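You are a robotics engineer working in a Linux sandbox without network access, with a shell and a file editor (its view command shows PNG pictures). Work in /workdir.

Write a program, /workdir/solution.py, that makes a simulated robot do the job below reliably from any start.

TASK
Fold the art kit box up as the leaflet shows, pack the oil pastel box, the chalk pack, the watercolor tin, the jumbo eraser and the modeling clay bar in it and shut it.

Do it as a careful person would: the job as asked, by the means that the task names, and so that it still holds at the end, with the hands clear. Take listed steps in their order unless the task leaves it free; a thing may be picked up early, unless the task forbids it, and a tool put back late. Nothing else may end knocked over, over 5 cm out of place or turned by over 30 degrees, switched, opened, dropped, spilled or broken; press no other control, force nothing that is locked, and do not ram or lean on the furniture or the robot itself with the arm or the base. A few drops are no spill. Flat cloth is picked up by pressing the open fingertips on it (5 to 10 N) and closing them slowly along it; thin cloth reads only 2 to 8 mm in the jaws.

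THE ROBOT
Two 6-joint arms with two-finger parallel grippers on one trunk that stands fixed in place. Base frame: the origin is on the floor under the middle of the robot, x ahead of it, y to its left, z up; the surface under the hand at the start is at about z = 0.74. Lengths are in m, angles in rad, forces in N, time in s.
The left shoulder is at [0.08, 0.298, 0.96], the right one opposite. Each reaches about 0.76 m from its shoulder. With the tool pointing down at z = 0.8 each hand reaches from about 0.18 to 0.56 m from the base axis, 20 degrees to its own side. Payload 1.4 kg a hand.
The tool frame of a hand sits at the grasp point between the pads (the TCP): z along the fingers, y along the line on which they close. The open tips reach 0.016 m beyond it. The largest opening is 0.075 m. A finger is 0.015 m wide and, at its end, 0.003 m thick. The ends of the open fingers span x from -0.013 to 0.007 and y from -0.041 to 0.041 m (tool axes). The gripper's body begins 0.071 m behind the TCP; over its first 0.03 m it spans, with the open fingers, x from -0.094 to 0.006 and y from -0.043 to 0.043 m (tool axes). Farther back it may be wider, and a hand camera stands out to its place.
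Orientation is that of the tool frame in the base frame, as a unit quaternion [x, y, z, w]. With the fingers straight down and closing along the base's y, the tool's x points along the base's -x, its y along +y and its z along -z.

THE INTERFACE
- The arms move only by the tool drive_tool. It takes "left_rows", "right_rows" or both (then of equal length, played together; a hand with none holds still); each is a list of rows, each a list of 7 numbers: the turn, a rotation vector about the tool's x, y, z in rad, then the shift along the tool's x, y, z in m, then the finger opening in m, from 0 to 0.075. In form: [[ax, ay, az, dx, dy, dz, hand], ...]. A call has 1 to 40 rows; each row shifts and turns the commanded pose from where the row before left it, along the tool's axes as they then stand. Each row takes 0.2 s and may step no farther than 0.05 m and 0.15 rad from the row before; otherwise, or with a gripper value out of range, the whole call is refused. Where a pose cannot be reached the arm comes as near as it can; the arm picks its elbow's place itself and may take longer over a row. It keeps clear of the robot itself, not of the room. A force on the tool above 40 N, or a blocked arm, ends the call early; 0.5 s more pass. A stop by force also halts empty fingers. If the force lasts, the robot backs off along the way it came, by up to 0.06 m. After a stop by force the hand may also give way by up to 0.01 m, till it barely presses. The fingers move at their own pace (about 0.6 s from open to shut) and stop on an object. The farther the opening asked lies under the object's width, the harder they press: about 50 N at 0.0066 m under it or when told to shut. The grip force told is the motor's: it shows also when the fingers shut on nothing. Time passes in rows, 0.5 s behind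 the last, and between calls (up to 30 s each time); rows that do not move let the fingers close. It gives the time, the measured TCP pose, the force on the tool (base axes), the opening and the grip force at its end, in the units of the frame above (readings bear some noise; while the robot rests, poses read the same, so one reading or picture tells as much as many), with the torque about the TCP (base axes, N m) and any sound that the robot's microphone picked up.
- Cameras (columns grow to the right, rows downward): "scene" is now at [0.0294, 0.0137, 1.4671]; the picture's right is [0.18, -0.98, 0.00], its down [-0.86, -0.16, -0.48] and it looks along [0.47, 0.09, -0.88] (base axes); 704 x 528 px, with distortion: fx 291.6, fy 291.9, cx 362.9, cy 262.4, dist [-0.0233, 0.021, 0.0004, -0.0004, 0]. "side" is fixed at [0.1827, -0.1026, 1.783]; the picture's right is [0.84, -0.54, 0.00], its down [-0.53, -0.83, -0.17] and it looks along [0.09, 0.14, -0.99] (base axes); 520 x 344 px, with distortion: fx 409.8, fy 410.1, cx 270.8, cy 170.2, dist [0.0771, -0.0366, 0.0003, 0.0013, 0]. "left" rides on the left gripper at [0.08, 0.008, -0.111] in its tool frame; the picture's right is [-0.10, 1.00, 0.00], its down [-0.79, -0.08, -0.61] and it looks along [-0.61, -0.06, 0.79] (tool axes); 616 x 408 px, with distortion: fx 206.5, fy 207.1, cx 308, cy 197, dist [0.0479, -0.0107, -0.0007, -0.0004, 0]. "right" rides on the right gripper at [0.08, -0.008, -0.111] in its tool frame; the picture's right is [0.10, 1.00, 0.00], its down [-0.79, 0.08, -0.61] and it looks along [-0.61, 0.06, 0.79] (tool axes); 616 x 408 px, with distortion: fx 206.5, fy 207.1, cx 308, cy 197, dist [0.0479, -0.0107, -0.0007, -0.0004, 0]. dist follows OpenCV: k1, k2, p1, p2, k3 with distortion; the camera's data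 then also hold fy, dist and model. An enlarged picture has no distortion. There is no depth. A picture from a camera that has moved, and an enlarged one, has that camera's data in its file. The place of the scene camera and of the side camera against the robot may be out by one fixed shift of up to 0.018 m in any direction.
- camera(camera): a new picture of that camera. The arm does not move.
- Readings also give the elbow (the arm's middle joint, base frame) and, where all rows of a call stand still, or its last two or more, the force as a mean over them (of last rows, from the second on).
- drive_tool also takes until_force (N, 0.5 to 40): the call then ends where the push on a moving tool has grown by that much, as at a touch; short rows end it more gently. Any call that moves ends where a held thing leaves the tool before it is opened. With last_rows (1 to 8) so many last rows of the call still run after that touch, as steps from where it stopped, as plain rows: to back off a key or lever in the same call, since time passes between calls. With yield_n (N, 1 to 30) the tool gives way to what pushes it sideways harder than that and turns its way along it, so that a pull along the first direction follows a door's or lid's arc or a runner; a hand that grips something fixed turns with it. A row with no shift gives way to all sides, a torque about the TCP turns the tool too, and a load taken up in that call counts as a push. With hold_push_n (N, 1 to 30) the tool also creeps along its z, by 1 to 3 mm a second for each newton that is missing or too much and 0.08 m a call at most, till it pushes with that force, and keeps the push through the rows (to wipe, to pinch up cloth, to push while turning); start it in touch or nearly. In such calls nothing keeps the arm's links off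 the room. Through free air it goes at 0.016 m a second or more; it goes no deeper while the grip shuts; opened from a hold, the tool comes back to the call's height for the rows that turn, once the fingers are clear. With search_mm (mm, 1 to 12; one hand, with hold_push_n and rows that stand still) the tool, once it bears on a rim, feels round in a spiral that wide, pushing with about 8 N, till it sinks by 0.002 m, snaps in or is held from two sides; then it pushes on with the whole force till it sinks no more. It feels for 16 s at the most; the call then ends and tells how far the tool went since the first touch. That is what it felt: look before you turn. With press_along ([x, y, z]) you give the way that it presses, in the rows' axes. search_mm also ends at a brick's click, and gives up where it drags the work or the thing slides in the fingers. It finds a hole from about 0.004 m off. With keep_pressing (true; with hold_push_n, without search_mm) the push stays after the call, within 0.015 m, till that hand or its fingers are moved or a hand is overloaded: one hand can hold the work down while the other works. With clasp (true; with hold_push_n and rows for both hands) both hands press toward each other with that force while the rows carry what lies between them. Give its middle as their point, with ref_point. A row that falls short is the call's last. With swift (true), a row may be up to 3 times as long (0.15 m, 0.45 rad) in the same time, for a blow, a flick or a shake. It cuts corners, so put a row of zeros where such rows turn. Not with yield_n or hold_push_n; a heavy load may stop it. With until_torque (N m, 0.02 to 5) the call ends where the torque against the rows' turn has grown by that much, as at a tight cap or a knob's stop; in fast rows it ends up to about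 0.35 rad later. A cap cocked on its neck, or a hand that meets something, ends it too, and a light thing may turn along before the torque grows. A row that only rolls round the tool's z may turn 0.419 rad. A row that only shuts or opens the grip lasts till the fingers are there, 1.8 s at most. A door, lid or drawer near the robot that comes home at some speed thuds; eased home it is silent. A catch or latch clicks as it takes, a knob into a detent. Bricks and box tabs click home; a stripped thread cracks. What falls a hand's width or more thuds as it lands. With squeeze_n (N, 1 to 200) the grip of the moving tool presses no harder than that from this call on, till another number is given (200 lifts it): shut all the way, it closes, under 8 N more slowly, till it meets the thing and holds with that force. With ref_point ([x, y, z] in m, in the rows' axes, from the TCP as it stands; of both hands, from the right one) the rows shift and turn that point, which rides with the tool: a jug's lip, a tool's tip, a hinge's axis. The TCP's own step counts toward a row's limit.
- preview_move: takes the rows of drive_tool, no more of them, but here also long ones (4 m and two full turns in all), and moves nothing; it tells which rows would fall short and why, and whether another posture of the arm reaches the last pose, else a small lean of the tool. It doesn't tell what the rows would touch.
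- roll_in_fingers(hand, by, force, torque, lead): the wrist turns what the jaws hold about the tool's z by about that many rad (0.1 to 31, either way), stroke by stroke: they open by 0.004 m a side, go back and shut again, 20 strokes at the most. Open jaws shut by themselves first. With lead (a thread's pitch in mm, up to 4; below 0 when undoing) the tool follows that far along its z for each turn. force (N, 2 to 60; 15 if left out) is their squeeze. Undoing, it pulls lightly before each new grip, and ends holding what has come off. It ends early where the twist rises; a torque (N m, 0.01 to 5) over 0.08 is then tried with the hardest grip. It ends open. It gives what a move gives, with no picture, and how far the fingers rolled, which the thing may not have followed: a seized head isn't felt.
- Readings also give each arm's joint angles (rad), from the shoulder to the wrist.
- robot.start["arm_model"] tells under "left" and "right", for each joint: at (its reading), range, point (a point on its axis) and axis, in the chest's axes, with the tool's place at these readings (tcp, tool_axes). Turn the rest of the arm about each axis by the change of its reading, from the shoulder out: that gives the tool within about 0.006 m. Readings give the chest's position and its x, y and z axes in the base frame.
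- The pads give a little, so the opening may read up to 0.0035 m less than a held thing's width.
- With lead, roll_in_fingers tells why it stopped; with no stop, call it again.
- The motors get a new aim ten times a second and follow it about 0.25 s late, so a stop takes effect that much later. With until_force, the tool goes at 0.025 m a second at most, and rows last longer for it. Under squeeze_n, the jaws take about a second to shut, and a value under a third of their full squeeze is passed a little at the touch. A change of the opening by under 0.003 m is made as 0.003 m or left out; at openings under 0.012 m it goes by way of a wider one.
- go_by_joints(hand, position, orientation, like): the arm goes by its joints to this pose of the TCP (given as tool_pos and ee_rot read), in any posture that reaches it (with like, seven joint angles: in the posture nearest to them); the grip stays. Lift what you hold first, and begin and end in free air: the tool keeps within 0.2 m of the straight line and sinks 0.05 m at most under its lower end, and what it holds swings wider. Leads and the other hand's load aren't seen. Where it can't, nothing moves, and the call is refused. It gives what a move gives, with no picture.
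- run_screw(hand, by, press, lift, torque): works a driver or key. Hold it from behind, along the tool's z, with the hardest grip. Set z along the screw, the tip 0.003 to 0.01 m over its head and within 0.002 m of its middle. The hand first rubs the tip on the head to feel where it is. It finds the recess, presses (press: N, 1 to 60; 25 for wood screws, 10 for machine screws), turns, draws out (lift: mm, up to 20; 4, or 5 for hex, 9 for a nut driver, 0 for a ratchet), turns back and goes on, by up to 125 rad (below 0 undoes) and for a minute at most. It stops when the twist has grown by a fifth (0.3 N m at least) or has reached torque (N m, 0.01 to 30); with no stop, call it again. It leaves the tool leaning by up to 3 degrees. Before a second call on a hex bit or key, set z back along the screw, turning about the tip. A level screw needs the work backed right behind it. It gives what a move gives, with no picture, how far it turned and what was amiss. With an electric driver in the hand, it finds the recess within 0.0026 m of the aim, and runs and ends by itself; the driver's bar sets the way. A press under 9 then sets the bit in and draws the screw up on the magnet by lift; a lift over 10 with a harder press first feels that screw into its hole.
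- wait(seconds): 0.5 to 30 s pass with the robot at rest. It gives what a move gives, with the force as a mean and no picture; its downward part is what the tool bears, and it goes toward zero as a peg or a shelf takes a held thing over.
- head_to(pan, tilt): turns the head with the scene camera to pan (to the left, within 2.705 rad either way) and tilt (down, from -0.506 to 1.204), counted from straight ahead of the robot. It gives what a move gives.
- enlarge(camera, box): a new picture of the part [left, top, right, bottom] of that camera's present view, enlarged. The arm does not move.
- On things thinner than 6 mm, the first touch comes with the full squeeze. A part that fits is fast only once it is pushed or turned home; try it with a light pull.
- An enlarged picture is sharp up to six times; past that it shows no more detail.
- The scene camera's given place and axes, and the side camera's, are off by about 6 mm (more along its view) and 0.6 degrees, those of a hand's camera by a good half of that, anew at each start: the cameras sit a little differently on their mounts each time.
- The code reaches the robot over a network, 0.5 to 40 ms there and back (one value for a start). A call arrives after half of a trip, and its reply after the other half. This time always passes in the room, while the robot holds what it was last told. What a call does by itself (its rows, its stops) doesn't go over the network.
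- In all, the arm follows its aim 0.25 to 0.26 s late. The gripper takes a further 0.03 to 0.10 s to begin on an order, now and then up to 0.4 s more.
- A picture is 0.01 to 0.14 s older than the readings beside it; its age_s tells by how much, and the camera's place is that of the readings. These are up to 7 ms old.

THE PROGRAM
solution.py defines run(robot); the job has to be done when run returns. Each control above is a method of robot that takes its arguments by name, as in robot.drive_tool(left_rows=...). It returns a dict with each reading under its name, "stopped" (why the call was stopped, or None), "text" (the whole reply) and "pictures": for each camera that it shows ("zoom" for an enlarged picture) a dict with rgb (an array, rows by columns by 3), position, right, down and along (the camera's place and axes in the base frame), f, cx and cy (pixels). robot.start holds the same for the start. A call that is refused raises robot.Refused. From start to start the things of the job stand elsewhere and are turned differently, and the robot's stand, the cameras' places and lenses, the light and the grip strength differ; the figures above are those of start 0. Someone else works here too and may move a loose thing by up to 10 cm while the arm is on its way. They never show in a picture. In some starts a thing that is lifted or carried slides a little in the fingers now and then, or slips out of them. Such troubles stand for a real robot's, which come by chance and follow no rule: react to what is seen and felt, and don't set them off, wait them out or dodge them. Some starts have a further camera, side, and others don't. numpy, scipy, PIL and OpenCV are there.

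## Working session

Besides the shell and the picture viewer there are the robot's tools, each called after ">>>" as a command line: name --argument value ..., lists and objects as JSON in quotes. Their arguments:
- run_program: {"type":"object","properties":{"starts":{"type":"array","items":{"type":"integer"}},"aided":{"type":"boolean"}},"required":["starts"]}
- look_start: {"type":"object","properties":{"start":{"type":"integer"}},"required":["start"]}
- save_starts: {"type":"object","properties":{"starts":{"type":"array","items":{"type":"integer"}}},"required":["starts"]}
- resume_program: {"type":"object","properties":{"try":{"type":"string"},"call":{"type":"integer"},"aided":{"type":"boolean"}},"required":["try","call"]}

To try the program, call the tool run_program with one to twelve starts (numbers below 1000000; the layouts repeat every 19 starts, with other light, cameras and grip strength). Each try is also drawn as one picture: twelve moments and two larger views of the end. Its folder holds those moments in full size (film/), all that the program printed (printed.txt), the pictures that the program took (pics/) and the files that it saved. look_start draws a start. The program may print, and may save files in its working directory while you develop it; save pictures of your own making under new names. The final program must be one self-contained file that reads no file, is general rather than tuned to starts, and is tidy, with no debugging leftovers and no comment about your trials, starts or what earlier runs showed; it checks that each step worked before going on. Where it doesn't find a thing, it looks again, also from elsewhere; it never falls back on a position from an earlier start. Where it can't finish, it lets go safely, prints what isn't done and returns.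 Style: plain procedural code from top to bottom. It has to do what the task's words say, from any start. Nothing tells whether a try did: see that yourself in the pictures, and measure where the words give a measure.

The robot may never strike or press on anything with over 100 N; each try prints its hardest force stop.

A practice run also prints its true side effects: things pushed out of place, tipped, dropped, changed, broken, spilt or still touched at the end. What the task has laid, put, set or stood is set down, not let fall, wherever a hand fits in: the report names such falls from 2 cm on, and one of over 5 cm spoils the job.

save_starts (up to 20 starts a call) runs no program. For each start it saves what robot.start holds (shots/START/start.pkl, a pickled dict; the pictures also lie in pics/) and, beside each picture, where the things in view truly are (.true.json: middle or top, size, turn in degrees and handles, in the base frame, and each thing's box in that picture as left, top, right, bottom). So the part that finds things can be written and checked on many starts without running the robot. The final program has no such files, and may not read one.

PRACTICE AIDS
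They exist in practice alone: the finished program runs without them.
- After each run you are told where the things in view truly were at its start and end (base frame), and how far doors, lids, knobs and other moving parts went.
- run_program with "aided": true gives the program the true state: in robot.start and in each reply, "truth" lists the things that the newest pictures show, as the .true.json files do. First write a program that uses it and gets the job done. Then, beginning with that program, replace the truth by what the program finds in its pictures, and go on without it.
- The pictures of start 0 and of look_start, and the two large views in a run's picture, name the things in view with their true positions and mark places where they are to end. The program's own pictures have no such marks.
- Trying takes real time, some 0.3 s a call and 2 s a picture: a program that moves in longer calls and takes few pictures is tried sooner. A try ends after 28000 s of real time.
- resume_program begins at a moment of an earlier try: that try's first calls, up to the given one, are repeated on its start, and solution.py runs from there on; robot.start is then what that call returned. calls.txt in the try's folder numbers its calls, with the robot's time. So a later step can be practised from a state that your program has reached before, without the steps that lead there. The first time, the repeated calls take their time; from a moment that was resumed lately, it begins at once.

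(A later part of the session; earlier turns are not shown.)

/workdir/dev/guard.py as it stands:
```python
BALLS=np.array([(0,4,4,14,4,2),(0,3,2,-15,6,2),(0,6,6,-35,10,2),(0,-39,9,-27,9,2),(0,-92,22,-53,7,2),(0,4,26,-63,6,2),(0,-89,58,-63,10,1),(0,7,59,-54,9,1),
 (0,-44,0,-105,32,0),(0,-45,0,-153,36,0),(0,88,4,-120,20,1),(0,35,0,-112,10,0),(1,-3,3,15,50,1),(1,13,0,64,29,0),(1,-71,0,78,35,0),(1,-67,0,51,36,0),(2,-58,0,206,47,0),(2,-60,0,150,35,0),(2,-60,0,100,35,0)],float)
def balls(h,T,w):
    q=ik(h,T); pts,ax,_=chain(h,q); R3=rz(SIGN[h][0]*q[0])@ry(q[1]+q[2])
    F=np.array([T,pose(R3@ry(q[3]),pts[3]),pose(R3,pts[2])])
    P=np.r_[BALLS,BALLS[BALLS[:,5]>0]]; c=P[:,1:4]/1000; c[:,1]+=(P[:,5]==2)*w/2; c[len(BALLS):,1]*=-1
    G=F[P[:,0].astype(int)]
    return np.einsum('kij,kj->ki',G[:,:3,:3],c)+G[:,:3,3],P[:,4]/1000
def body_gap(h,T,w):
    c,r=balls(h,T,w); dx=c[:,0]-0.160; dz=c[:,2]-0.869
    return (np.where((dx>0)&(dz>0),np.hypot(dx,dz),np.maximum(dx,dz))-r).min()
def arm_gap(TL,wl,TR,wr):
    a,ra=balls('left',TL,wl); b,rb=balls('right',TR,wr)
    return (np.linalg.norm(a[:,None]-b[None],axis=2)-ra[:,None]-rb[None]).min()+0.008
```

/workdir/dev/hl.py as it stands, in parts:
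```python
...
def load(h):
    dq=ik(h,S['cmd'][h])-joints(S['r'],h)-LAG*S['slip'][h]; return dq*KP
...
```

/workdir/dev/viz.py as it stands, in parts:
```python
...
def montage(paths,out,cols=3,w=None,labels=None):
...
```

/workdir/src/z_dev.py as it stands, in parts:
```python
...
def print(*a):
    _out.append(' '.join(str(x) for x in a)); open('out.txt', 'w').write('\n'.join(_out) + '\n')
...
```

```bash
cd /workdir; ls runs/082_start23 runs/082_start23/pics | head -80; cat runs/082_start23/out.txt; cat dev/viz.py dev/at.py dev/mock.py dev/zooms.sh; cat /tmp/scan2.txt | head -100
```

```text
runs/082_start23:
calls.txt
film
film.png
log.pkl
out.txt
pics
printed.txt
solution.py
views.pkl

runs/082_start23/pics:
000_left.json
000_left.png
000_right.json
000_right.png
000_scene.json
000_scene.png
000_side.json
000_side.png
005_scene.json
005_scene.png
006_zoom.json
006_zoom.png
007_zoom.json
007_zoom.png
008_zoom.json
008_zoom.png
009_zoom.json
009_zoom.png
013_zoom.json
013_zoom.png
016_zoom.json
016_zoom.png
020_zoom.json
020_zoom.png
024_zoom.json
024_zoom.png
027_zoom.json
027_zoom.png
031_zoom.json
031_zoom.png
034_zoom.json
034_zoom.png
038_zoom.json
038_zoom.png
041_zoom.json
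041_zoom.png
044_zoom.json
044_zoom.png
050_zoom.json
050_zoom.png
054_zoom.json
054_zoom.png
057_zoom.json
057_zoom.png
061_zoom.json
061_zoom.png
064_zoom.json
064_zoom.png
068_zoom.json
068_zoom.png
071_zoom.json
071_zoom.png
075_zoom.json
075_zoom.png
078_zoom.json
078_zoom.png
082_zoom.json
082_zoom.png
086_scene.json
086_scene.png
087_zoom.json
087_zoom.png
088_zoom.json
088_zoom.png
091_zoom.json
091_zoom.png
099_zoom.json
099_zoom.png
{'kit': '[318 -240]', 'pastel': '[188 151]', 'chalk': '[267 148]', 'watercolor': '[338 168]', 'jumbo': '[403 164]', 'clay': '[459 183]', 'supplies': '[317 160]'}
t 93.8 185 box err [-5.781 -0.712] -0.36 scene [  0.2  -0.1   0.6 -14.7  -9.2 -11.8]
[ 0.1  0.2 -0.1  0.3 -0.3  2.7] [ 0.    0.08  0.03  0.11 -0.08  0.  ] [ 0.2 -0.1 -0.2 -1.   1.3 -1.4]
[-0.4 -1.   0.7 -0.4  0.3  1.8] [ 0.    0.16  0.08  0.62 -0.08  0.  ] [ 0.  -0.   0.1 -0.5  0.9 -3.7]
nudges [0.15  0.105 0.143 0.344 0.522 0.365] fit [237, 161, 157, 177, 148, 138, 206, 199, 124, 162, 220, 140, 131, 130, 148, 144, 145, 147, 135, 131, 169, 157, 215]
{'kit': '[318 -240]', 'pastel': '[188 151]', 'chalk': '[267 148]', 'watercolor': '[338 168]', 'jumbo': '[403 164]', 'clay': '[459 183]', 'supplies': '[317 160]'}
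55 touch |r [-62 -60 2] e[-2 -0 -1] F[0 0 -4] w0 |box [6 1 1] -356 0 
59 touch |r [57 -200 -2] e[-3 0 -5] F[-0 -0 -3] w0 |box [6 1 2] -356 0 
63 touch |l [-63 59 5] e[-3 -1 2] F[0 0 -5] w0 |box [6 1 1] -356 0 
guard 0.05 [(np.float64(0.3), 'the shoulder', 0.074), (np.float64(0.3), 'the shoulder', 0.088), (np.float64(0.3), 'the shoulder', 0.074)]
guard 0.12 [(np.float64(0.26), 'the shoulder', 0.034), (np.float64(0.236), 'the shoulder', 0.024), (np.float64(0.26), 'the shoulder', 0.034)]
guard 0.2 [(np.float64(0.216), "robot's body", -0.01), (np.float64(0.192), "robot's body", -0.02), (np.float64(0.216), "robot's body", -0.01)]
{'kit': '[318 -240]', 'pastel': '[188 151]', 'chalk': '[267 148]', 'watercolor': '[338 168]', 'jumbo': '[403 164]', 'clay': '[459 183]', 'supplies': '[317 160]'}
box 0.318 -0.240 4 
import json, numpy as np, cv2, pickle, glob
from PIL import Image
def load(path):
    p=json.load(open(path.replace('.png','.json')))
    for k in ['position','right','down','along']: p[k]=np.array(p[k],float)
    p['rgb']=np.array(Image.open(path).convert('RGB'))
    return p
def project(p,P):
    d=np.asarray(P,float)-p['position']
    z=d@p['along']; x=d@p['right']/z; y=d@p['down']/z
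    if 'dist' in p:
        k1,k2,p1,p2,k3=p['dist']; r2=x*x+y*y; s=1+k1*r2+k2*r2*r2+k3*r2**3
        x,y=x*s+2*p1*x*y+p2*(r2+2*x*x), y*s+p1*(r2+2*y*y)+2*p2*x*y
    return np.stack([p['cx']+p['f']*x,p['cy']+p.get('fy',p['f'])*y],-1)
def montage(paths,out,cols=3,w=None,labels=None):
    ims=[Image.open(q).convert('RGB') if isinstance(q,str) else Image.fromarray(q) for q in paths]
    if w: ims=[im.resize((w,int(im.height*w/im.width)),Image.LANCZOS) for im in ims]
    W=max(i.width for i in ims); H=max(i.height for i in ims)
    M=Image.new('RGB',(W*cols,H*((len(ims)+cols-1)//cols)))
    from PIL import ImageDraw
    for j,im in enumerate(ims):
        d=ImageDraw.Draw(im); t=labels[j] if labels else (paths[j].split('/')[-1] if isinstance(paths[j],str) else '')
        d.rectangle([0,0,7*len(t),12],fill='black'); d.text((2,0),t,fill='yellow')
        M.paste(im,((j%cols)*W,(j//cols)*H))
    M.save(out)
"""call number in calls.txt for a log index"""
import sys, pickle
d=sys.argv[1]; L=pickle.load(open(d+'/log.pkl','rb')); C=[l.split() for l in open(d+'/calls.txt') if l[0].isdigit() or l.strip()[0].isdigit()]
C=[c for c in C if c[-1]!='preview_move']; off=len(C)-len(L)
for i in sys.argv[2:]: print('log',i,L[int(i)]['name'],L[int(i)]['r'].get('time'),'-> call',C[int(i)+off])
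"""dry run: perfect tracking, reports joint-limit trouble"""
import sys, pickle, runpy, os, json, glob; sys.path.insert(0,'/workdir/dev')
from kin import *
exec(open('/workdir/dev/guard.py').read())
class Refused(Exception): pass
class Mock:
    Refused=Refused
    def __init__(s,start):
        s.start=start; s.r={k:v for k,v in start.items() if k!='pictures'}; s.T={h:read(start,h) for h in SIGN}; s.n=0; s.t=0
    def reply(s,**k):
        s.n+=1; r=dict(s.r); r['time']=round(s.t,1); r['text']=''; r['stopped']=None; r['pictures']={}
        for h in SIGN:
            r[h+'_tool_pos']=list(s.T[h][:3,3]); r[h+'_ee_rot']=list(Rot.from_matrix(s.T[h][:3,:3]).as_quat()); q=ik(h,s.T[h])
            if q is not None: r[h+'_joint angles']=list(np.insert(q,2,0))
        r.update(k)
        if hasattr(s,'G'): s.G(r)
        return r
    def drive_tool(s,left_rows=None,right_rows=None,**k):
        bad={}
        for i in range(len(left_rows or right_rows)):
            for h,rows in (('left',left_rows),('right',right_rows)):
                if not rows: continue
                a=rows[i]; s.T[h]=s.T[h]@pose(Rot.from_rotvec(a[:3]).as_matrix(),a[3:6]); s.r[h+'_gripper_width']=a[6]
                if margin(h,s.T[h])<0.005: bad[h+' LIMIT']=(ik(h,s.T[h]),s.T[h][:3,3])
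                elif body_gap(h,s.T[h],a[6])<0.006: bad[h+' BODY']=min(bad.get(h+' BODY',1),round(body_gap(h,s.T[h],a[6]),3))
            if all(ik(h,s.T[h]) is not None for h in SIGN):
                g=arm_gap(s.T['left'],s.r['left_gripper_width'],s.T['right'],s.r['right_gripper_width'])
                if g<0.008: bad['ARMS']=min(bad.get('ARMS',1),round(g,3))
        if bad: sys.stdout.write(f'call {s.n+1} {bad}\n')
        s.t+=0.2*len(left_rows or right_rows)+0.5
        return s.reply()
    def go_by_joints(s,hand,position,orientation,**k):
        s.T[hand]=pose(Rot.from_quat(orientation).as_matrix(),position); return s.reply()
    def camera(s,camera): return s.reply(pictures={camera:s.start['pictures'][camera]})
    def enlarge(s,camera,box): return s.reply(pictures={'zoom':s.start['pictures'][camera]})
    def preview_move(s,**k): return {'text':''}
    def head_to(s,**k): return s.reply()
    def wait(s,**k): return s.reply()
if __name__=='__main__':
    st=pickle.load(open(f'/workdir/shots/{sys.argv[1]}/start.pkl','rb'))
    st['truth']=[t for f in glob.glob(f'/workdir/shots/*/pics/*.true.json')+glob.glob(f'/workdir/shots/{sys.argv[1]}/pics/*.true.json') for t in json.load(open(f))['things']]
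    if len(sys.argv)>3:
        log=pickle.load(open(sys.argv[2]+'/log.pkl','rb')); st.update([e for e in log[:int(sys.argv[3])+1] if 'left_tool_pos' in e['r']][-1]['r'])
    os.makedirs('/tmp/mock',exist_ok=True); os.chdir('/tmp/mock'); m=Mock(st)
    runpy.run_path('/workdir/solution.py')['run'](m); print('mock ok',m.n,'calls',round(m.t),'s'); os.system('grep -E \'plan|TROUBLE\' out.txt | head -20')
#!/bin/bash
cd /workdir; d=$(ls -dt runs/*|head -1); python3 - <<EOT
import sys, glob; sys.path.insert(0,'dev'); from viz import *
z=sorted(glob.glob('$d/pics/*_zoom.png'))[-${1:-4}:]; montage(z,'/tmp/m.png',cols=${2:-2},w=${3:-620}); print(z)
EOT
                   far1  far2 near1 near2    ff    fb    nf    nb    F1    F2    F3    F4    B1    B2    B3   wf1   wn1   wf2   wn2    fl
0.41 -0.12  -20    1.3r  1.1r  1.3l  0.8l  3.4l  1.0r  0.7l  2.2r  0.6l  1.0l  1.0l  1.6l  1.0r  2.4r  1.7r  1.9r  1.5r     -  1.6r  0.6r  15s
0.38 -0.12  -20    1.0r  0.7r  1.6l  1.4l  2.8l  1.0r  0.7l  5.7r  0.5l  0.6l  0.9l  1.4l  1.3r  2.9r  2.1r  1.6r  1.3r  1.2r     -  0.5r  16s
0.44 -0.12  -20    1.8r  1.5r  1.0l  0.7l     -  1.1r  0.7l  1.1r  0.9l  1.1l  1.5l  1.9l  1.1r  1.7r  2.0r     -  1.9r     -  1.8r  0.6r  12s
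0.35 -0.12  -20    0.9r  0.7r  3.5l  2.4l  1.9l  0.9r  0.6l     -  0.5l  0.6l  0.4l  1.1l  1.7r     -  2.7r  1.5r  2.4r  0.9r     -  0.4r  15s
0.47 -0.12  -20       -  1.9r  1.2l  1.0l     -  1.2r  0.7l  1.2r  1.2l  1.4l  1.6l     -  1.3r  1.9r  2.1r     -  2.4r     -     -  0.8r  11s
0.32 -0.12  -20    1.1r  0.8r     -     -  1.1l  0.9r  1.0l     -  0.5l  0.5l  0.4l  1.0l     -     -     -  1.4r  3.1r  0.8r     -  0.4r  13s
0.41 -0.12  -30    1.0r  0.7r  1.0l  0.7l     -  1.0r  0.7l  3.7r  0.9l  1.0l  1.4l  1.5l  1.7r  4.1r  1.6r  1.4r  1.5r  1.1r  1.5r  0.1r  14s
0.38 -0.12  -30    0.9r  0.7r  1.0l  0.8l     -  1.0r  0.7l     -  0.6l  0.7l  1.0l  1.4l     -     -  2.2r  1.1r  1.7r  1.0r  1.9r  0.1r  14s
0.44 -0.12  -30    1.4r  1.1r  1.0l  0.6l     -  1.1r  0.7l  2.1r  1.2l  1.4l  1.5l  2.2l  1.5r  2.9r  1.4r  1.5r  1.6r  1.4r  1.8r  0.2r  14s
0.35 -0.12  -30    0.9r  0.6r  2.0l  1.1l  2.8l  0.9r  0.6l     -  0.6l  0.6l  0.9l  1.0l     -     -  3.8r  0.9r  1.7r  0.8r  1.9r  0.5r  16s
0.47 -0.12  -30    2.0r  1.5r  1.1l  0.8l     -  1.2r  0.7l  1.3r  2.2l  2.5l  2.0l     -  1.3r  3.3r  1.9r  1.8r  1.8r  2.4r  2.5r  0.3r  12s
0.32 -0.12  -30    0.9r  0.8r     -  2.5l  2.3r  0.9r  0.6l     -  0.6l  0.6l  0.4l  1.0l     -     -     -  0.9r  2.0r  0.8r  1.7r  1.1r  15s
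0.41 -0.12  -10    1.4r  1.2r  1.3l  0.9l  1.9l  1.0r  0.7l  1.0r  0.6l  0.7l  0.9l  1.9l  1.0r  1.7r  2.3r     -  2.0r     -  1.6r  0.6r  16s
0.38 -0.12  -10    1.1r  0.8r  1.7l  1.7l  1.7l  1.0r  0.7l  2.9r  0.5l  0.7l  0.5l  1.5l  0.9r  2.4r  2.2r     -  1.5r     -  1.3r  0.5r  18s
0.44 -0.12  -10       -  1.6r  1.4l  1.1l  2.8l  1.1r  0.7l  1.1r  0.6l  1.1l  1.2l  2.8l  1.1r  2.0r  2.4r     -  2.5r     -  1.8r  0.6r  15s
0.35 -0.12  -10    1.0r  0.7r     -     -  1.1l  0.9r  1.0l     -  0.5l  0.6l  0.4l  1.2l  1.1r  2.3r  2.7r  2.3r  2.6r     -     -  0.5r  15s
0.47 -0.12  -10       -     -  1.3l  1.2l  4.5l  1.6r  0.7l  1.2r  0.9l  1.5l  1.6l     -  1.3r  2.4r  2.7r     -  3.1r     -     -  0.7r  12s
0.32 -0.12  -10    1.1r  0.9r     -     -  0.7l  0.9r  2.9l     -  0.4l  0.6l  0.4l  0.9l  1.2r  3.2r  3.8r  2.0r     -  1.2r     -  0.4r  16s
0.41 -0.12    0    2.1r  1.5r  1.4l  1.2l  1.1l  1.3r  0.7l  1.0r  0.6l  0.7l  0.6l  2.0l  0.9r  2.6r  3.1r     -     -     -  1.7r  0.5r  16s
0.38 -0.12    0    1.4r  0.8r  2.6l  2.2r  0.9l  1.0r  1.0l  1.3r  0.5l  0.7l  0.4l  1.5l  0.8r  2.4r  3.0r     -  3.0r     -  1.3r  0.4r  14s
0.44 -0.12    0       -  1.8r  1.6l  1.2l  1.9l  1.5r  0.7l  1.1r  0.6l  0.8l  1.1l     -  1.1r  2.7r  3.5r     -     -     -  1.8r  0.6r  15s
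0.35 -0.12    0    1.1r  0.7r     -     -  0.7l  0.9r  2.7l  3.0r  0.5l  0.7l  0.4l  1.4l  0.8r  2.3r  3.0r     -  1.7r     -  1.1r  0.3r  14s
0.47 -0.12    0       -     -  1.7l  1.4l  2.7l  2.3r  0.7l  1.2r  0.7l  1.2l  1.5l     -  1.2r  2.9r  4.3r     -     -     -     -  0.9r  12s
0.32 -0.12    0    1.1r  1.1r     -     -  0.7l  0.9r     -     -  0.4l  0.6l  0.4l  1.4l  0.7r  2.3r  3.5r     -     -     -     -  0.4r  15s
0.41 -0.12  -40    1.0r  0.7r  0.7l  0.6l     -  1.0r  0.7l  4.8r  1.2l  1.4l  1.6l     -     -     -  2.0r  1.3r  1.5r  1.0r  1.6r  0.9r  13s
0.38 -0.12  -40    0.9r  0.7r  1.0l  0.8l     -  1.0r  0.7l     -  0.9l  1.0l  1.5l  2.9l     -     -  3.1r  1.0r  1.6r  0.9r  1.5r  1.8r  14s
0.44 -0.12  -40    1.1r  0.8r  0.8l  0.6l     -  1.1r  0.7l  3.5r     -  2.4l  1.9l     -     -  4.5r  2.1r  1.4r  1.4r  1.3r  1.6r  0.2r  13s
0.35 -0.12  -40    0.9r  0.6r  1.3l  1.1l  3.9r  0.9r  0.6l     -  0.6l  0.6l  1.0l  1.6l     -     -  4.2r  0.9r  1.5r  0.8r  1.3r  2.3r  15s
0.47 -0.12  -40    1.5r  1.2r  0.8l  0.8l     -  1.2r  0.7l  2.2r     -     -     -     -  1.7r  4.2r     -  1.6r  1.6r  1.4r     -  0.3r  11s
0.32 -0.12  -40    0.9r  0.8r     -  1.4l  2.2r  1.3r  0.6l     -  0.6l  0.6l  0.9l  1.5l     -     -     -  0.8r  1.4r  0.7r  1.2r  2.4r  15s
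0.41 -0.12   12    3.0r  1.6r  1.5l  1.3r  0.7l  1.5r  0.9l  1.0r  0.6l  0.7l  0.5l     -  0.9r  3.1r     -     -  2.7r     -  1.6r  1.7r  15s
0.38 -0.12   12    1.5r  1.2r  2.0r  1.3r  0.7l  1.3r  2.8l  0.9r  0.5l  0.7l  0.5l     -  0.8r  3.0r     -     -  2.7r     -  1.2r  1.1r  14s
0.44 -0.12   12       -     -  1.5l  1.6r  1.1l  2.3r  0.7l  1.1r  0.6l  0.8l  1.0l     -  1.1r  3.6r     -     -  3.4r     -  1.9r     -  13s
0.35 -0.12   12    1.2r  0.9r     -     -  0.7l  0.9r     -  0.9r  0.5l  0.7l  0.4l  3.1l  0.7r  3.0r     -     -  2.7r     -  1.1r  0.8r  14s
0.47 -0.12   12       -     -  1.6l  1.7r  1.7l  3.2r  0.8l  1.2r  0.7l  1.2l  1.2l     -  1.5r  4.2r     -     -     -     -     -     -  12s
0.32 -0.12   12    1.0r  1.2r     -     -  0.7l  0.9r     -  2.5r  0.7l  1.0l  0.5l     -  0.7r  2.8r     -     -     -     -  1.0r  0.7r  15s
0.41 -0.20  -20    1.4r  1.0r  1.2l  1.2l  5.7r  1.3r  0.7l  2.5r  1.0l  2.5l  1.8l     -  1.5r  3.7r     -     -     -     -     -  0.8r  12s
0.38 -0.20  -20    1.3r  0.9r     -  1.8l  3.5r  1.2r  0.6l  5.3r  0.7l  1.4l  1.4l     -  1.7r     -  4.3r     -  4.3r     -     -  0.7r  12s
0.44 -0.20  -20    2.1r  1.4r  1.2l  1.5l     -  1.4r  0.7l  1.4r  1.7l     -  2.5l     -  1.7r  3.5r     -     -     -     -     -  1.0r  10s
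0.35 -0.20  -20    1.2r  0.8r     -     -  2.4r  1.2r  0.6l     -  0.4l  0.9l  1.3l     -  2.1r     -     -     -     -     -     -  0.7r  11s
0.47 -0.20  -20       -  2.1r  1.2l  2.0l     -  1.6r  0.7l  1.7r     -     -     -     -     -     -     -     -     -     -     -  1.1r  9s
0.32 -0.20  -20    1.4r  1.0r     -     -  2.0r  1.1r  0.9l     -  0.4l  0.8l  0.9l     -     -     -     -     -     -  1.9r     -  0.7r  11s
0.41 -0.20  -30    1.3r  0.9r  1.0l  0.8l  5.6r  1.3r  0.7l  4.0r  1.8l     -  1.8l     -  2.3r     -     -     -     -  2.8r     -  0.8r  11s
0.38 -0.20  -30    1.2r  0.8r  0.9l  0.8l  3.5r  1.2r  0.6l     -  1.0l  1.4l  1.4l     -     -     -     -  2.6r  3.8r  1.8r     -  0.8r  11s
0.44 -0.20  -30    2.0r  1.3r  1.0l  1.6l     -  1.4r  0.7l  2.4r     -     -     -     -  2.3r  4.4r     -     -     -     -     -  1.0r  9s
0.35 -0.20  -30    1.1r  0.8r  1.9l  1.1l  2.5r  1.2r  0.6l     -  0.7l  1.3l  1.4l     -     -     -     -  2.3r     -  1.6r     -  0.6r  11s
0.47 -0.20  -30    2.6r  1.7r  1.2l     -     -  1.6r  0.7l  2.0r     -     -     -     -     -     -     -     -     -     -     -  1.2r  8s
0.32 -0.20  -30    1.1r  1.0r     -  2.5l  2.0r  1.1r  0.6l     -  0.4l  0.9l  1.2l  2.8l     -     -     -  2.6r     -  1.4r     -  1.4r  11s
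0.41 -0.20  -10    1.9r  1.1r  1.3l  1.2l  3.4l  1.3r  0.7l  1.3r  0.8l  1.7l  1.6l     -  1.4r  3.5r  4.5r     -     -     -     -  0.8r  11s
0.38 -0.20  -10    1.4r  0.9r     -  2.4l  2.6l  1.2r  0.6l  3.2r  0.5l  1.3l  1.3l     -  1.3r  4.2r  4.4r     -     -     -     -  0.7r  11s
0.44 -0.20  -10    2.4r  1.8r  1.3l  1.6l  7.7r  1.8r  0.7l  1.4r  1.1l     -  2.0l     -  1.7r  3.6r     -     -     -     -     -  1.0r  10s
0.35 -0.20  -10    1.3r  0.9r     -     -  1.8l  1.2r  1.0l     -  0.4l  0.9l  0.9l     -  1.5r  4.0r  4.8r     -     -     -     -  0.7r  11s
0.47 -0.20  -10       -  2.3r  1.7l  2.2l     -  1.9r  0.7l  1.6r  1.9l     -     -     -  2.3r     -     -     -     -     -     -  1.3r  9s
0.32 -0.20  -10    1.4r  1.1r     -     -  1.2l  1.1r  2.8l     -  0.4l  0.6l  0.7l     -  1.5r     -     -     -     -     -     -  0.8r  11s
0.41 -0.20    0    2.0r  1.4r  1.5l  1.4l  2.6l  1.7r  0.7l  1.3r  0.5l  1.5l  1.5l     -  1.4r  4.0r     -     -     -     -     -  1.7r  12s
0.38 -0.20    0    1.6r  1.0r     -  2.4l  1.8l  1.2r  1.0l  1.6r  0.5l  1.0l  1.3l     -  1.2r  3.3r     -     -     -     -     -  1.4r  12s
0.44 -0.20    0    4.7r  1.8r  1.5l  1.7l  3.3l  2.0r  0.7l  1.4r  0.8l     -  1.9l     -  1.8r     -     -     -     -     -     -  2.6r  10s
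0.35 -0.20    0    1.4r  1.0r     -     -  1.0l  1.2r  2.7l  3.3r  0.4l  0.6l  0.9l     -  1.1r  3.2r     -     -     -     -  2.5r  1.2r  11s
0.47 -0.20    0       -     -  2.1l  2.0l     -  2.7r  0.7l  1.6r  1.1l     -     -     -     -     -     -     -     -     -     -  3.3r  9s
0.32 -0.20    0    1.5r  1.2r     -     -  0.6l  1.1r     -     -  0.4l  0.6l  0.3l     -  1.0r  3.5r     -     -  3.9r     -  3.7r  1.3r  11s
0.41 -0.20  -40    1.3r  0.9r  0.8l  0.8l     -  1.3r  0.7l  5.3r     -     -     -     -     -     -     -     -     -  1.8r     -  0.9r  9s
0.38 -0.20  -40    1.2r  0.8r  0.9l  0.8l  3.8r  1.3r  0.6l     -     -     -  1.8l     -     -     -     -  2.0r  3.1r  1.6r     -  1.0r  10s
0.44 -0.20  -40    1.4r  1.0r  0.9l     -     -  1.4r  1.1l  3.6r     -     -     -     -     -     -     -     -     -     -     -  0.5r  8s
0.35 -0.20  -40    1.1r  0.8r  1.3l  1.1l  2.2r  1.2r  0.6l     -  1.0l  1.3l  1.4l  2.0l     -     -     -  1.9r  3.7r  1.5r     -  1.8r  12s
0.47 -0.20  -40    2.5r  1.4r  1.0l     -     -  1.5r  1.1l  3.0r     -     -     -     -     -     -     -     -     -     -     -  0.8r  9s
0.32 -0.20  -40    1.3r  0.9r     -  1.4l  1.8r  1.5r  0.6l     -  0.7l  0.9l  1.3l  1.7l     -     -     -  2.1r  4.0r  1.4r     -  2.5r  12s
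0.41 -0.20   12    3.3r  1.4r  1.6l  1.7l  1.0l  2.2r  0.8l  1.3r  0.5l  1.1l  1.5l     -  1.5r     -     -     -     -     -     -     -  12s
0.38 -0.20   12    1.9r  1.1r     -  1.8r  0.6l  1.6r  2.8l  1.2r  0.5l  0.7l  0.9l     -  1.2r     -     -     -     -     -     -     -  11s
0.44 -0.20   12       -  3.8r     -  1.9l  1.9l  2.7r  0.7l  1.4r  0.6l  2.0l  2.2l     -  2.3r     -     -     -     -     -     -     -  11s
0.35 -0.20   12    1.6r  1.1r     -     -  0.6l  1.1r     -  1.1r  0.5l  0.6l  0.4l     -  1.1r  4.4r     -     -     -     -     -     -  10s
0.47 -0.20   12       -     -     -  2.5l  3.1l  3.5r  0.7l  1.6r  0.9l     -  3.0l     -     -     -     -     -     -     -     -     -  10s
0.32 -0.20   12    1.7r  1.3r     -     -  0.6l  1.1r     -  2.7r  0.6l  1.0l  0.4l     -  1.0r  4.2r     -     -     -     -  2.1r     -  13s
0.41 -0.05  -20    1.3r  1.0r  1.1l  0.9l  2.9l  0.9r  0.7l  2.0r  0.7l  0.8l  0.6l  1.1l  0.7r  1.3r  0.8r  0.9r  0.9r  0.8r  1.0r -0.1r  18s
0.38 -0.05  -20    0.9r  0.6r  1.1l  0.9l  2.0l  0.8r  0.7l  5.6r  0.6l  0.7l  0.6l  0.6l  1.0r  2.4r  0.7r  0.8r  0.8r  0.7r  1.2r -0.1r  19s
0.44 -0.05  -20    2.6r  1.4r  1.1l  0.8l  3.6l  0.9r  0.8l  0.9r  0.7l  0.8l  1.0l  1.6l  0.8r  0.9r  1.0r  1.3r  1.0r     -  1.2r -0.0r  19s
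0.35 -0.05  -20    0.8r  0.6r  2.5l  1.9l  1.3l  0.8r  0.7l     -  0.6l  0.7l  0.5l  0.6l  1.5r  3.6r  1.2r  0.7r  1.2r  0.6r  1.2r -0.2r  21s
0.47 -0.05  -20       -  2.3r  1.2l  0.8l     -  1.0r  0.8l  1.0r  1.0l  1.1l  1.6l  1.7l  0.9r  1.7r  1.1r     -  1.6r     -  1.4r  0.3r  15s
0.32 -0.05  -20    0.9r  0.8r     -     -  1.1l  0.8r  1.0l     -  0.6l  0.6l  0.5l  0.6l     -  4.2r  2.7r  0.6r  1.2r  0.6r  0.9r -0.1r  18s
0.41 -0.05  -30    1.2r  1.0r  0.9l  0.6l  4.8l  0.9r  0.7l  3.6r  0.7l  0.7l  1.1l  1.7l  1.4r  3.0r  1.4r  0.8r  0.8r  0.7r  0.9r -0.1r  16s
0.38 -0.05  -30    0.8r  0.6r  1.1l  0.9l  2.8l  0.8r  0.7l     -  0.7l  0.7l  0.6l  1.2l     -  3.4r  1.5r  0.7r  1.3r  0.6r  1.0r -0.2r  18s
0.44 -0.05  -30    1.6r  1.3r  0.9l  0.8l     -  0.9r  0.7l  1.9r  1.0l  1.1l  1.3l  2.1l  1.2r  2.7r  1.0r  0.9r  0.9r  0.8r  1.1r  0.0r  20s
```

```bash
cd /workdir; python3 - <<'E'
import sys, glob; sys.path.insert(0,'dev'); from viz import *
z=sorted(glob.glob('runs/082_start23/pics/*_zoom.png')); print([q[-12:-9] for q in z])
montage([z[0],z[2],z[3],z[-1]],'/tmp/m.png',cols=2,w=700)
montage([f'shots/{k}/pics/000_scene.png' for k in (1,10,12,15,17,18)],'/tmp/m2.png',cols=3,w=620)
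E
```

```text
['006', '007', '008', '009', '013', '016', '020', '024', '027', '031', '034', '038', '041', '044', '050', '054', '057', '061', '064', '068', '071', '075', '078', '082', '087', '088', '091', '099', '108', '116', '119', '122', '125', '138']
```

View /tmp/m.png

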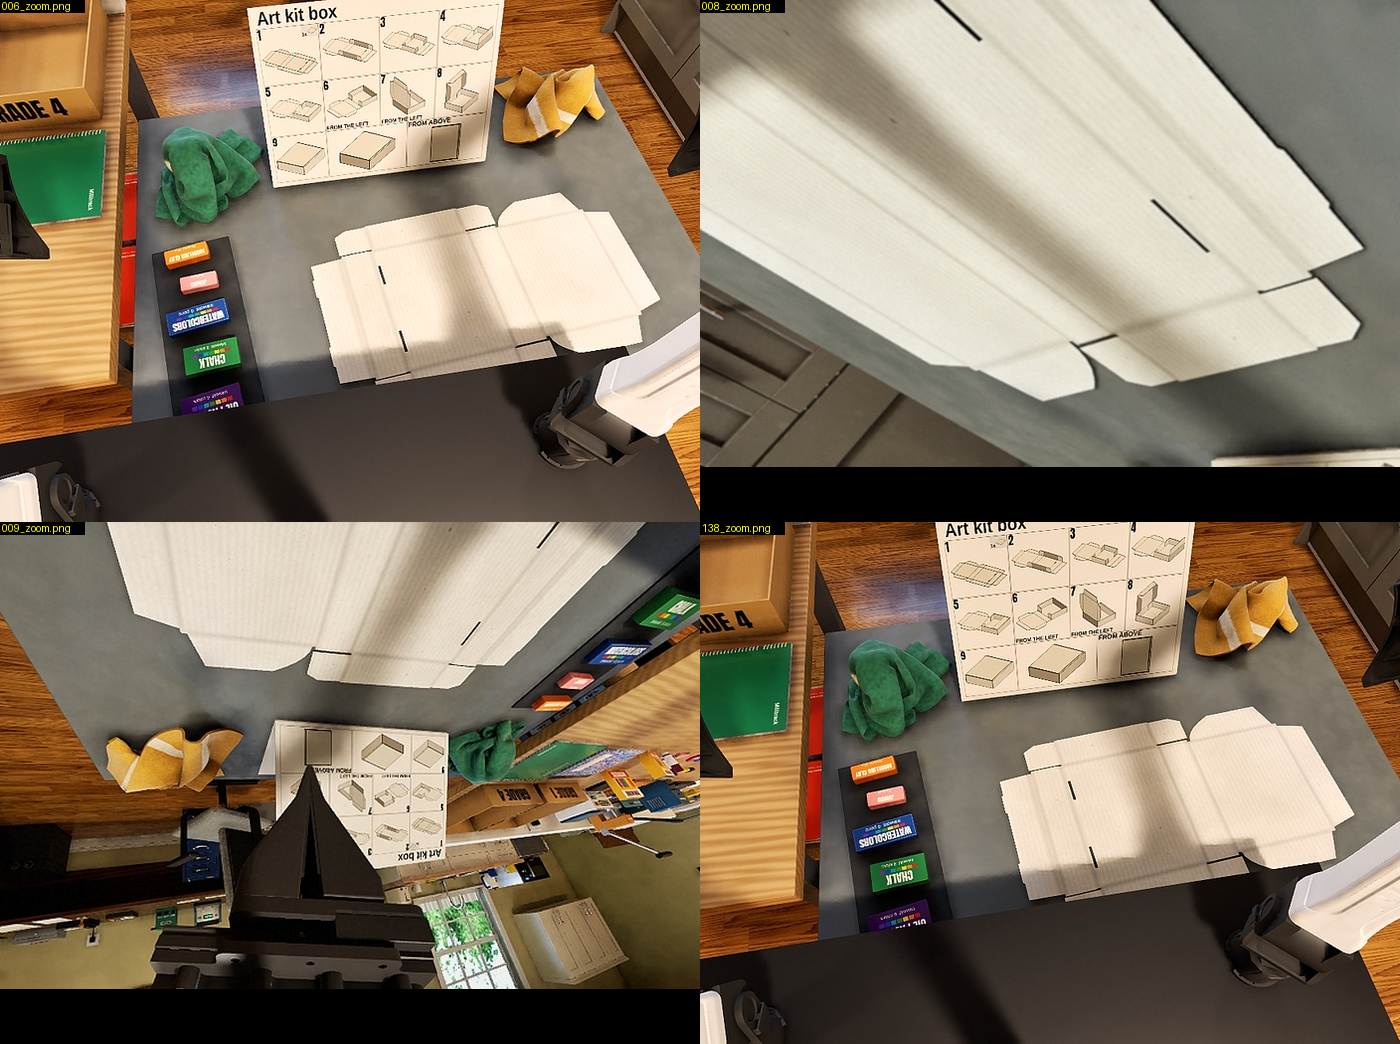

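View /tmp/m2.png

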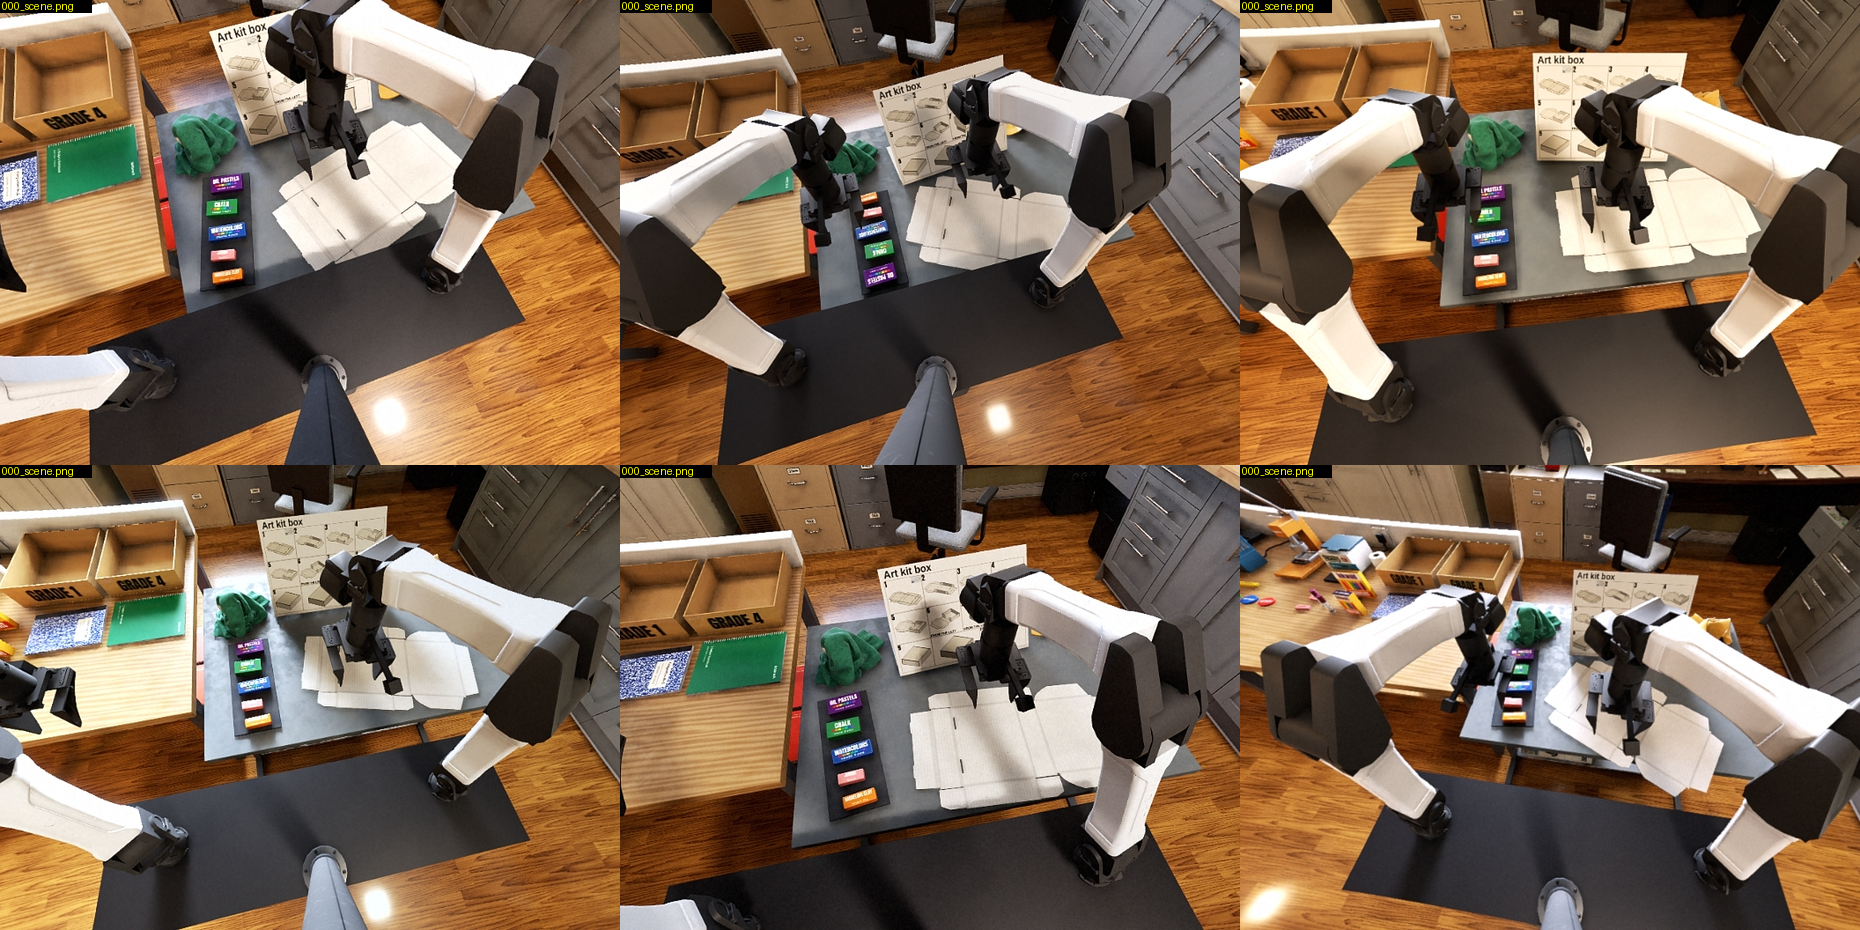

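```bash
cd /workdir; python3 - <<'E'
import json,glob,numpy as np
for k in range(19):
    T={}
    for f in glob.glob(f'shots/{k}/pics/*.true.json'):
        for t in json.load(open(f))['things']: T[t['name']]=t
    b=T['art kit box']; it=[T[n] for n in ('oil pastel box','chalk pack','watercolor tin','jumbo eraser','modeling clay bar') if n in T]
    c=np.array([t['centre'][:2] for t in it]); m=T.get('supplies mat')
    print(k,np.round(b['centre'][:2],3),round(b['yaw']-180) if b['yaw']>0 else round(b['yaw']+180),'| mat',m and (np.round(m['centre'][:2],3),round(m['yaw'])),'| items',' '.join(f'({x*1000:.0f},{y*1000:.0f},{t["yaw"]%180:.0f})' for (x,y),t in zip(c,it)))
print([n for n in T if 'art kit' not in n]); print(T.get('leaflet'))
E
grep -n "def slide" -A32 runs/041_start9/solution.py | head -70
```

```text
0 [ 0.408 -0.028] -36 | mat (array([0.367, 0.281]), -78) | items (496,301,104) (417,297,100) (348,271,104) (283,270,100) (229,246,104)
1 [ 0.348 -0.221] 17 | mat None | items (513,103,81) (439,131,77) (365,133,81) (305,157,77) (246,157,81)
2 [ 0.451 -0.14 ] -28 | mat (array([0.413, 0.163]), -89) | items (543,159,93) (465,170,89) (392,156,93) (328,167,89) (270,154,93)
3 [ 0.478 -0.107] -14 | mat (array([0.475, 0.313]), 124) | items (364,246,126) (435,279,122) (489,330,126) (549,356,122) (590,398,126)
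4 [ 0.318 -0.24 ] 4 | mat None | items (188,151,99) (267,148,95) (338,168,99) (403,164,95) (459,183,99)
5 [ 0.388 -0.118] 14 | mat (array([0.413, 0.181]), -80) | items (542,198,102) (463,196,98) (393,171,102) (328,172,98) (273,150,102)
6 [ 0.362 -0.227] -2 | mat (array([0.355, 0.162]), -98) | items (483,138,84) (408,160,80) (334,159,84) (272,180,80) (213,176,84)
7 [ 0.371 -0.05 ] 2 | mat (array([0.382, 0.256]), -90) | items (512,250,92) (434,262,88) (361,250,92) (297,263,88) (239,251,92)
8 [ 0.413 -0.118] -10 | mat (array([0.439, 0.245]), -80) | items (568,261,102) (489,260,98) (419,236,102) (354,237,98) (299,215,102)
9 [ 0.394 -0.123] -8 | mat (array([0.366, 0.223]), -78) | items (494,243,104) (416,239,100) (347,213,104) (281,212,100) (227,188,104)
10 [ 0.347 -0.227] -25 | mat (array([0.373, 0.091]), 91) | items (243,96,93) (321,84,89) (394,97,93) (458,86,89) (516,98,93)
11 [ 0.391 -0.215] -10 | mat (array([0.371, 0.143]), 86) | items (242,159,88) (319,141,84) (392,148,88) (455,131,84) (514,139,88)
12 [ 0.463 -0.25 ] -1 | mat (array([0.449, 0.153]), -90) | items (580,148,92) (501,160,88) (429,147,92) (364,159,88) (307,146,92)
13 [ 0.474 -0.145] -22 | mat None | items (597,165,84) (521,188,80) (447,186,84) (386,207,80) (327,203,84)
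14 [ 0.419 -0.046] -7 | mat (array([0.494, 0.25 ]), -86) | items (624,254,96) (546,260,92) (474,242,96) (409,250,92) (352,233,96)
15 [ 0.485 -0.25 ] -15 | mat (array([0.487, 0.123]), -89) | items (617,118,93) (539,129,89) (466,117,93) (402,128,89) (344,115,93)
16 [ 0.346 -0.015] -30 | mat (array([0.383, 0.296]), -101) | items (509,265,81) (435,292,77) (361,294,81) (301,318,77) (242,318,81)
17 [ 0.382 -0.216] -4 | mat None | items (557,155,99) (478,158,95) (407,137,99) (342,142,95) (286,123,99)
18 [ 0.488 -0.094] -27 | mat (array([0.537, 0.241]), -82) | items (667,253,100) (588,254,96) (517,233,100) (452,236,96) (396,216,100)
['oil pastel box', 'chalk pack', 'watercolor tin', 'jumbo eraser', 'modeling clay bar', 'supplies mat']
None
565:def slide_box(goal):
566-    """Press the open fingertips on the floor of the box and slide it to this pose."""
567-    shift = goal @ np.linalg.inv(S['box'])
568-    cloud, best = box_cloud(S['angles']), (np.inf,)
569-    for hand in HANDS:
570-        for u, v in ((0, 0), (-45, 0), (0, -35), (0, 35), (-45, -35), (-45, 35)):
571-            for roll in range(0, 360, 30):
572-                for slant in (0, 15, 30, -15, -30):
573-                    R = axes(swing(slant, -Z, -heading(roll)), heading(roll))
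574-                    first = stop([u, v, CARD], R, 75, -8 * Z)
575-                    room, gap, c = room_along(hand, [first, dict(first, T=shift @ first['T'])])
576-                    off_box = (cloud.query(c[0, 0], distance_upper_bound=0.1)[0] - RADII).min()
577-                    cost = abs(slant) / 30 + np.hypot(u, v) / 100 + 5 * max(0.35 - room, 0)
578-                    if room > 0.08 and gap > 0.015 and off_box > 0.012 and cost < best[0]:
579-                        best = (cost, hand, np.array([u, v, CARD + S['floor'][hand]]), R)
580-    if len(best) == 1:
581-        raise Trouble('the box is out of reach')
582-    cost, hand, spot, R = best
583-    print('plan slide', best[:3], R[:, [0, 2]].T.round(2).tolist())
584-    travel({hand: stop(spot + 12 * Z, R, 75), OTHER[hand]: parked(OTHER[hand])})
585-    first = stop(spot, R, 75, -8 * Z)
586-    move(hand, *[stop(spot + z * Z, R, 75) for z in (9, 6.5, 4, 1.5, -1)], first)
587-    last = dict(first, T=shift @ first['T'])
588-    way = carry(last['T'], TIP) - carry(first['T'], TIP)
589-    pull = first['f'] + 2.8 * way / max(np.linalg.norm(way), 0.01)
590-    move(hand, dict(first, f=pull), dict(last, f=pull), last, step=10); st('slid')
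591-    move(hand, raised(last, 0), raised(last, 15))
592-
593-# ================================================================ DEV ONLY
594-import pickle, time
595-np.set_printoptions(precision=3, suppress=True, linewidth=200)
596-LOG = []; _out = []
597-def print(*a):
--
675:    def slide_box(goal):
676-        real2(goal); S['mockbox'] = goal
677-def main():
678-    TRUE['far'] = 71; S['angles'] = dict(TRUE)
679-    slide_box(pose(turn(2, np.radians(-18)), [0.425, -0.15, 0.74]))
680-    travel({h: parked(h) for h in HANDS}); true_look(); print(bp())
681-    fold_side('near')
682-    zoom('side')
```

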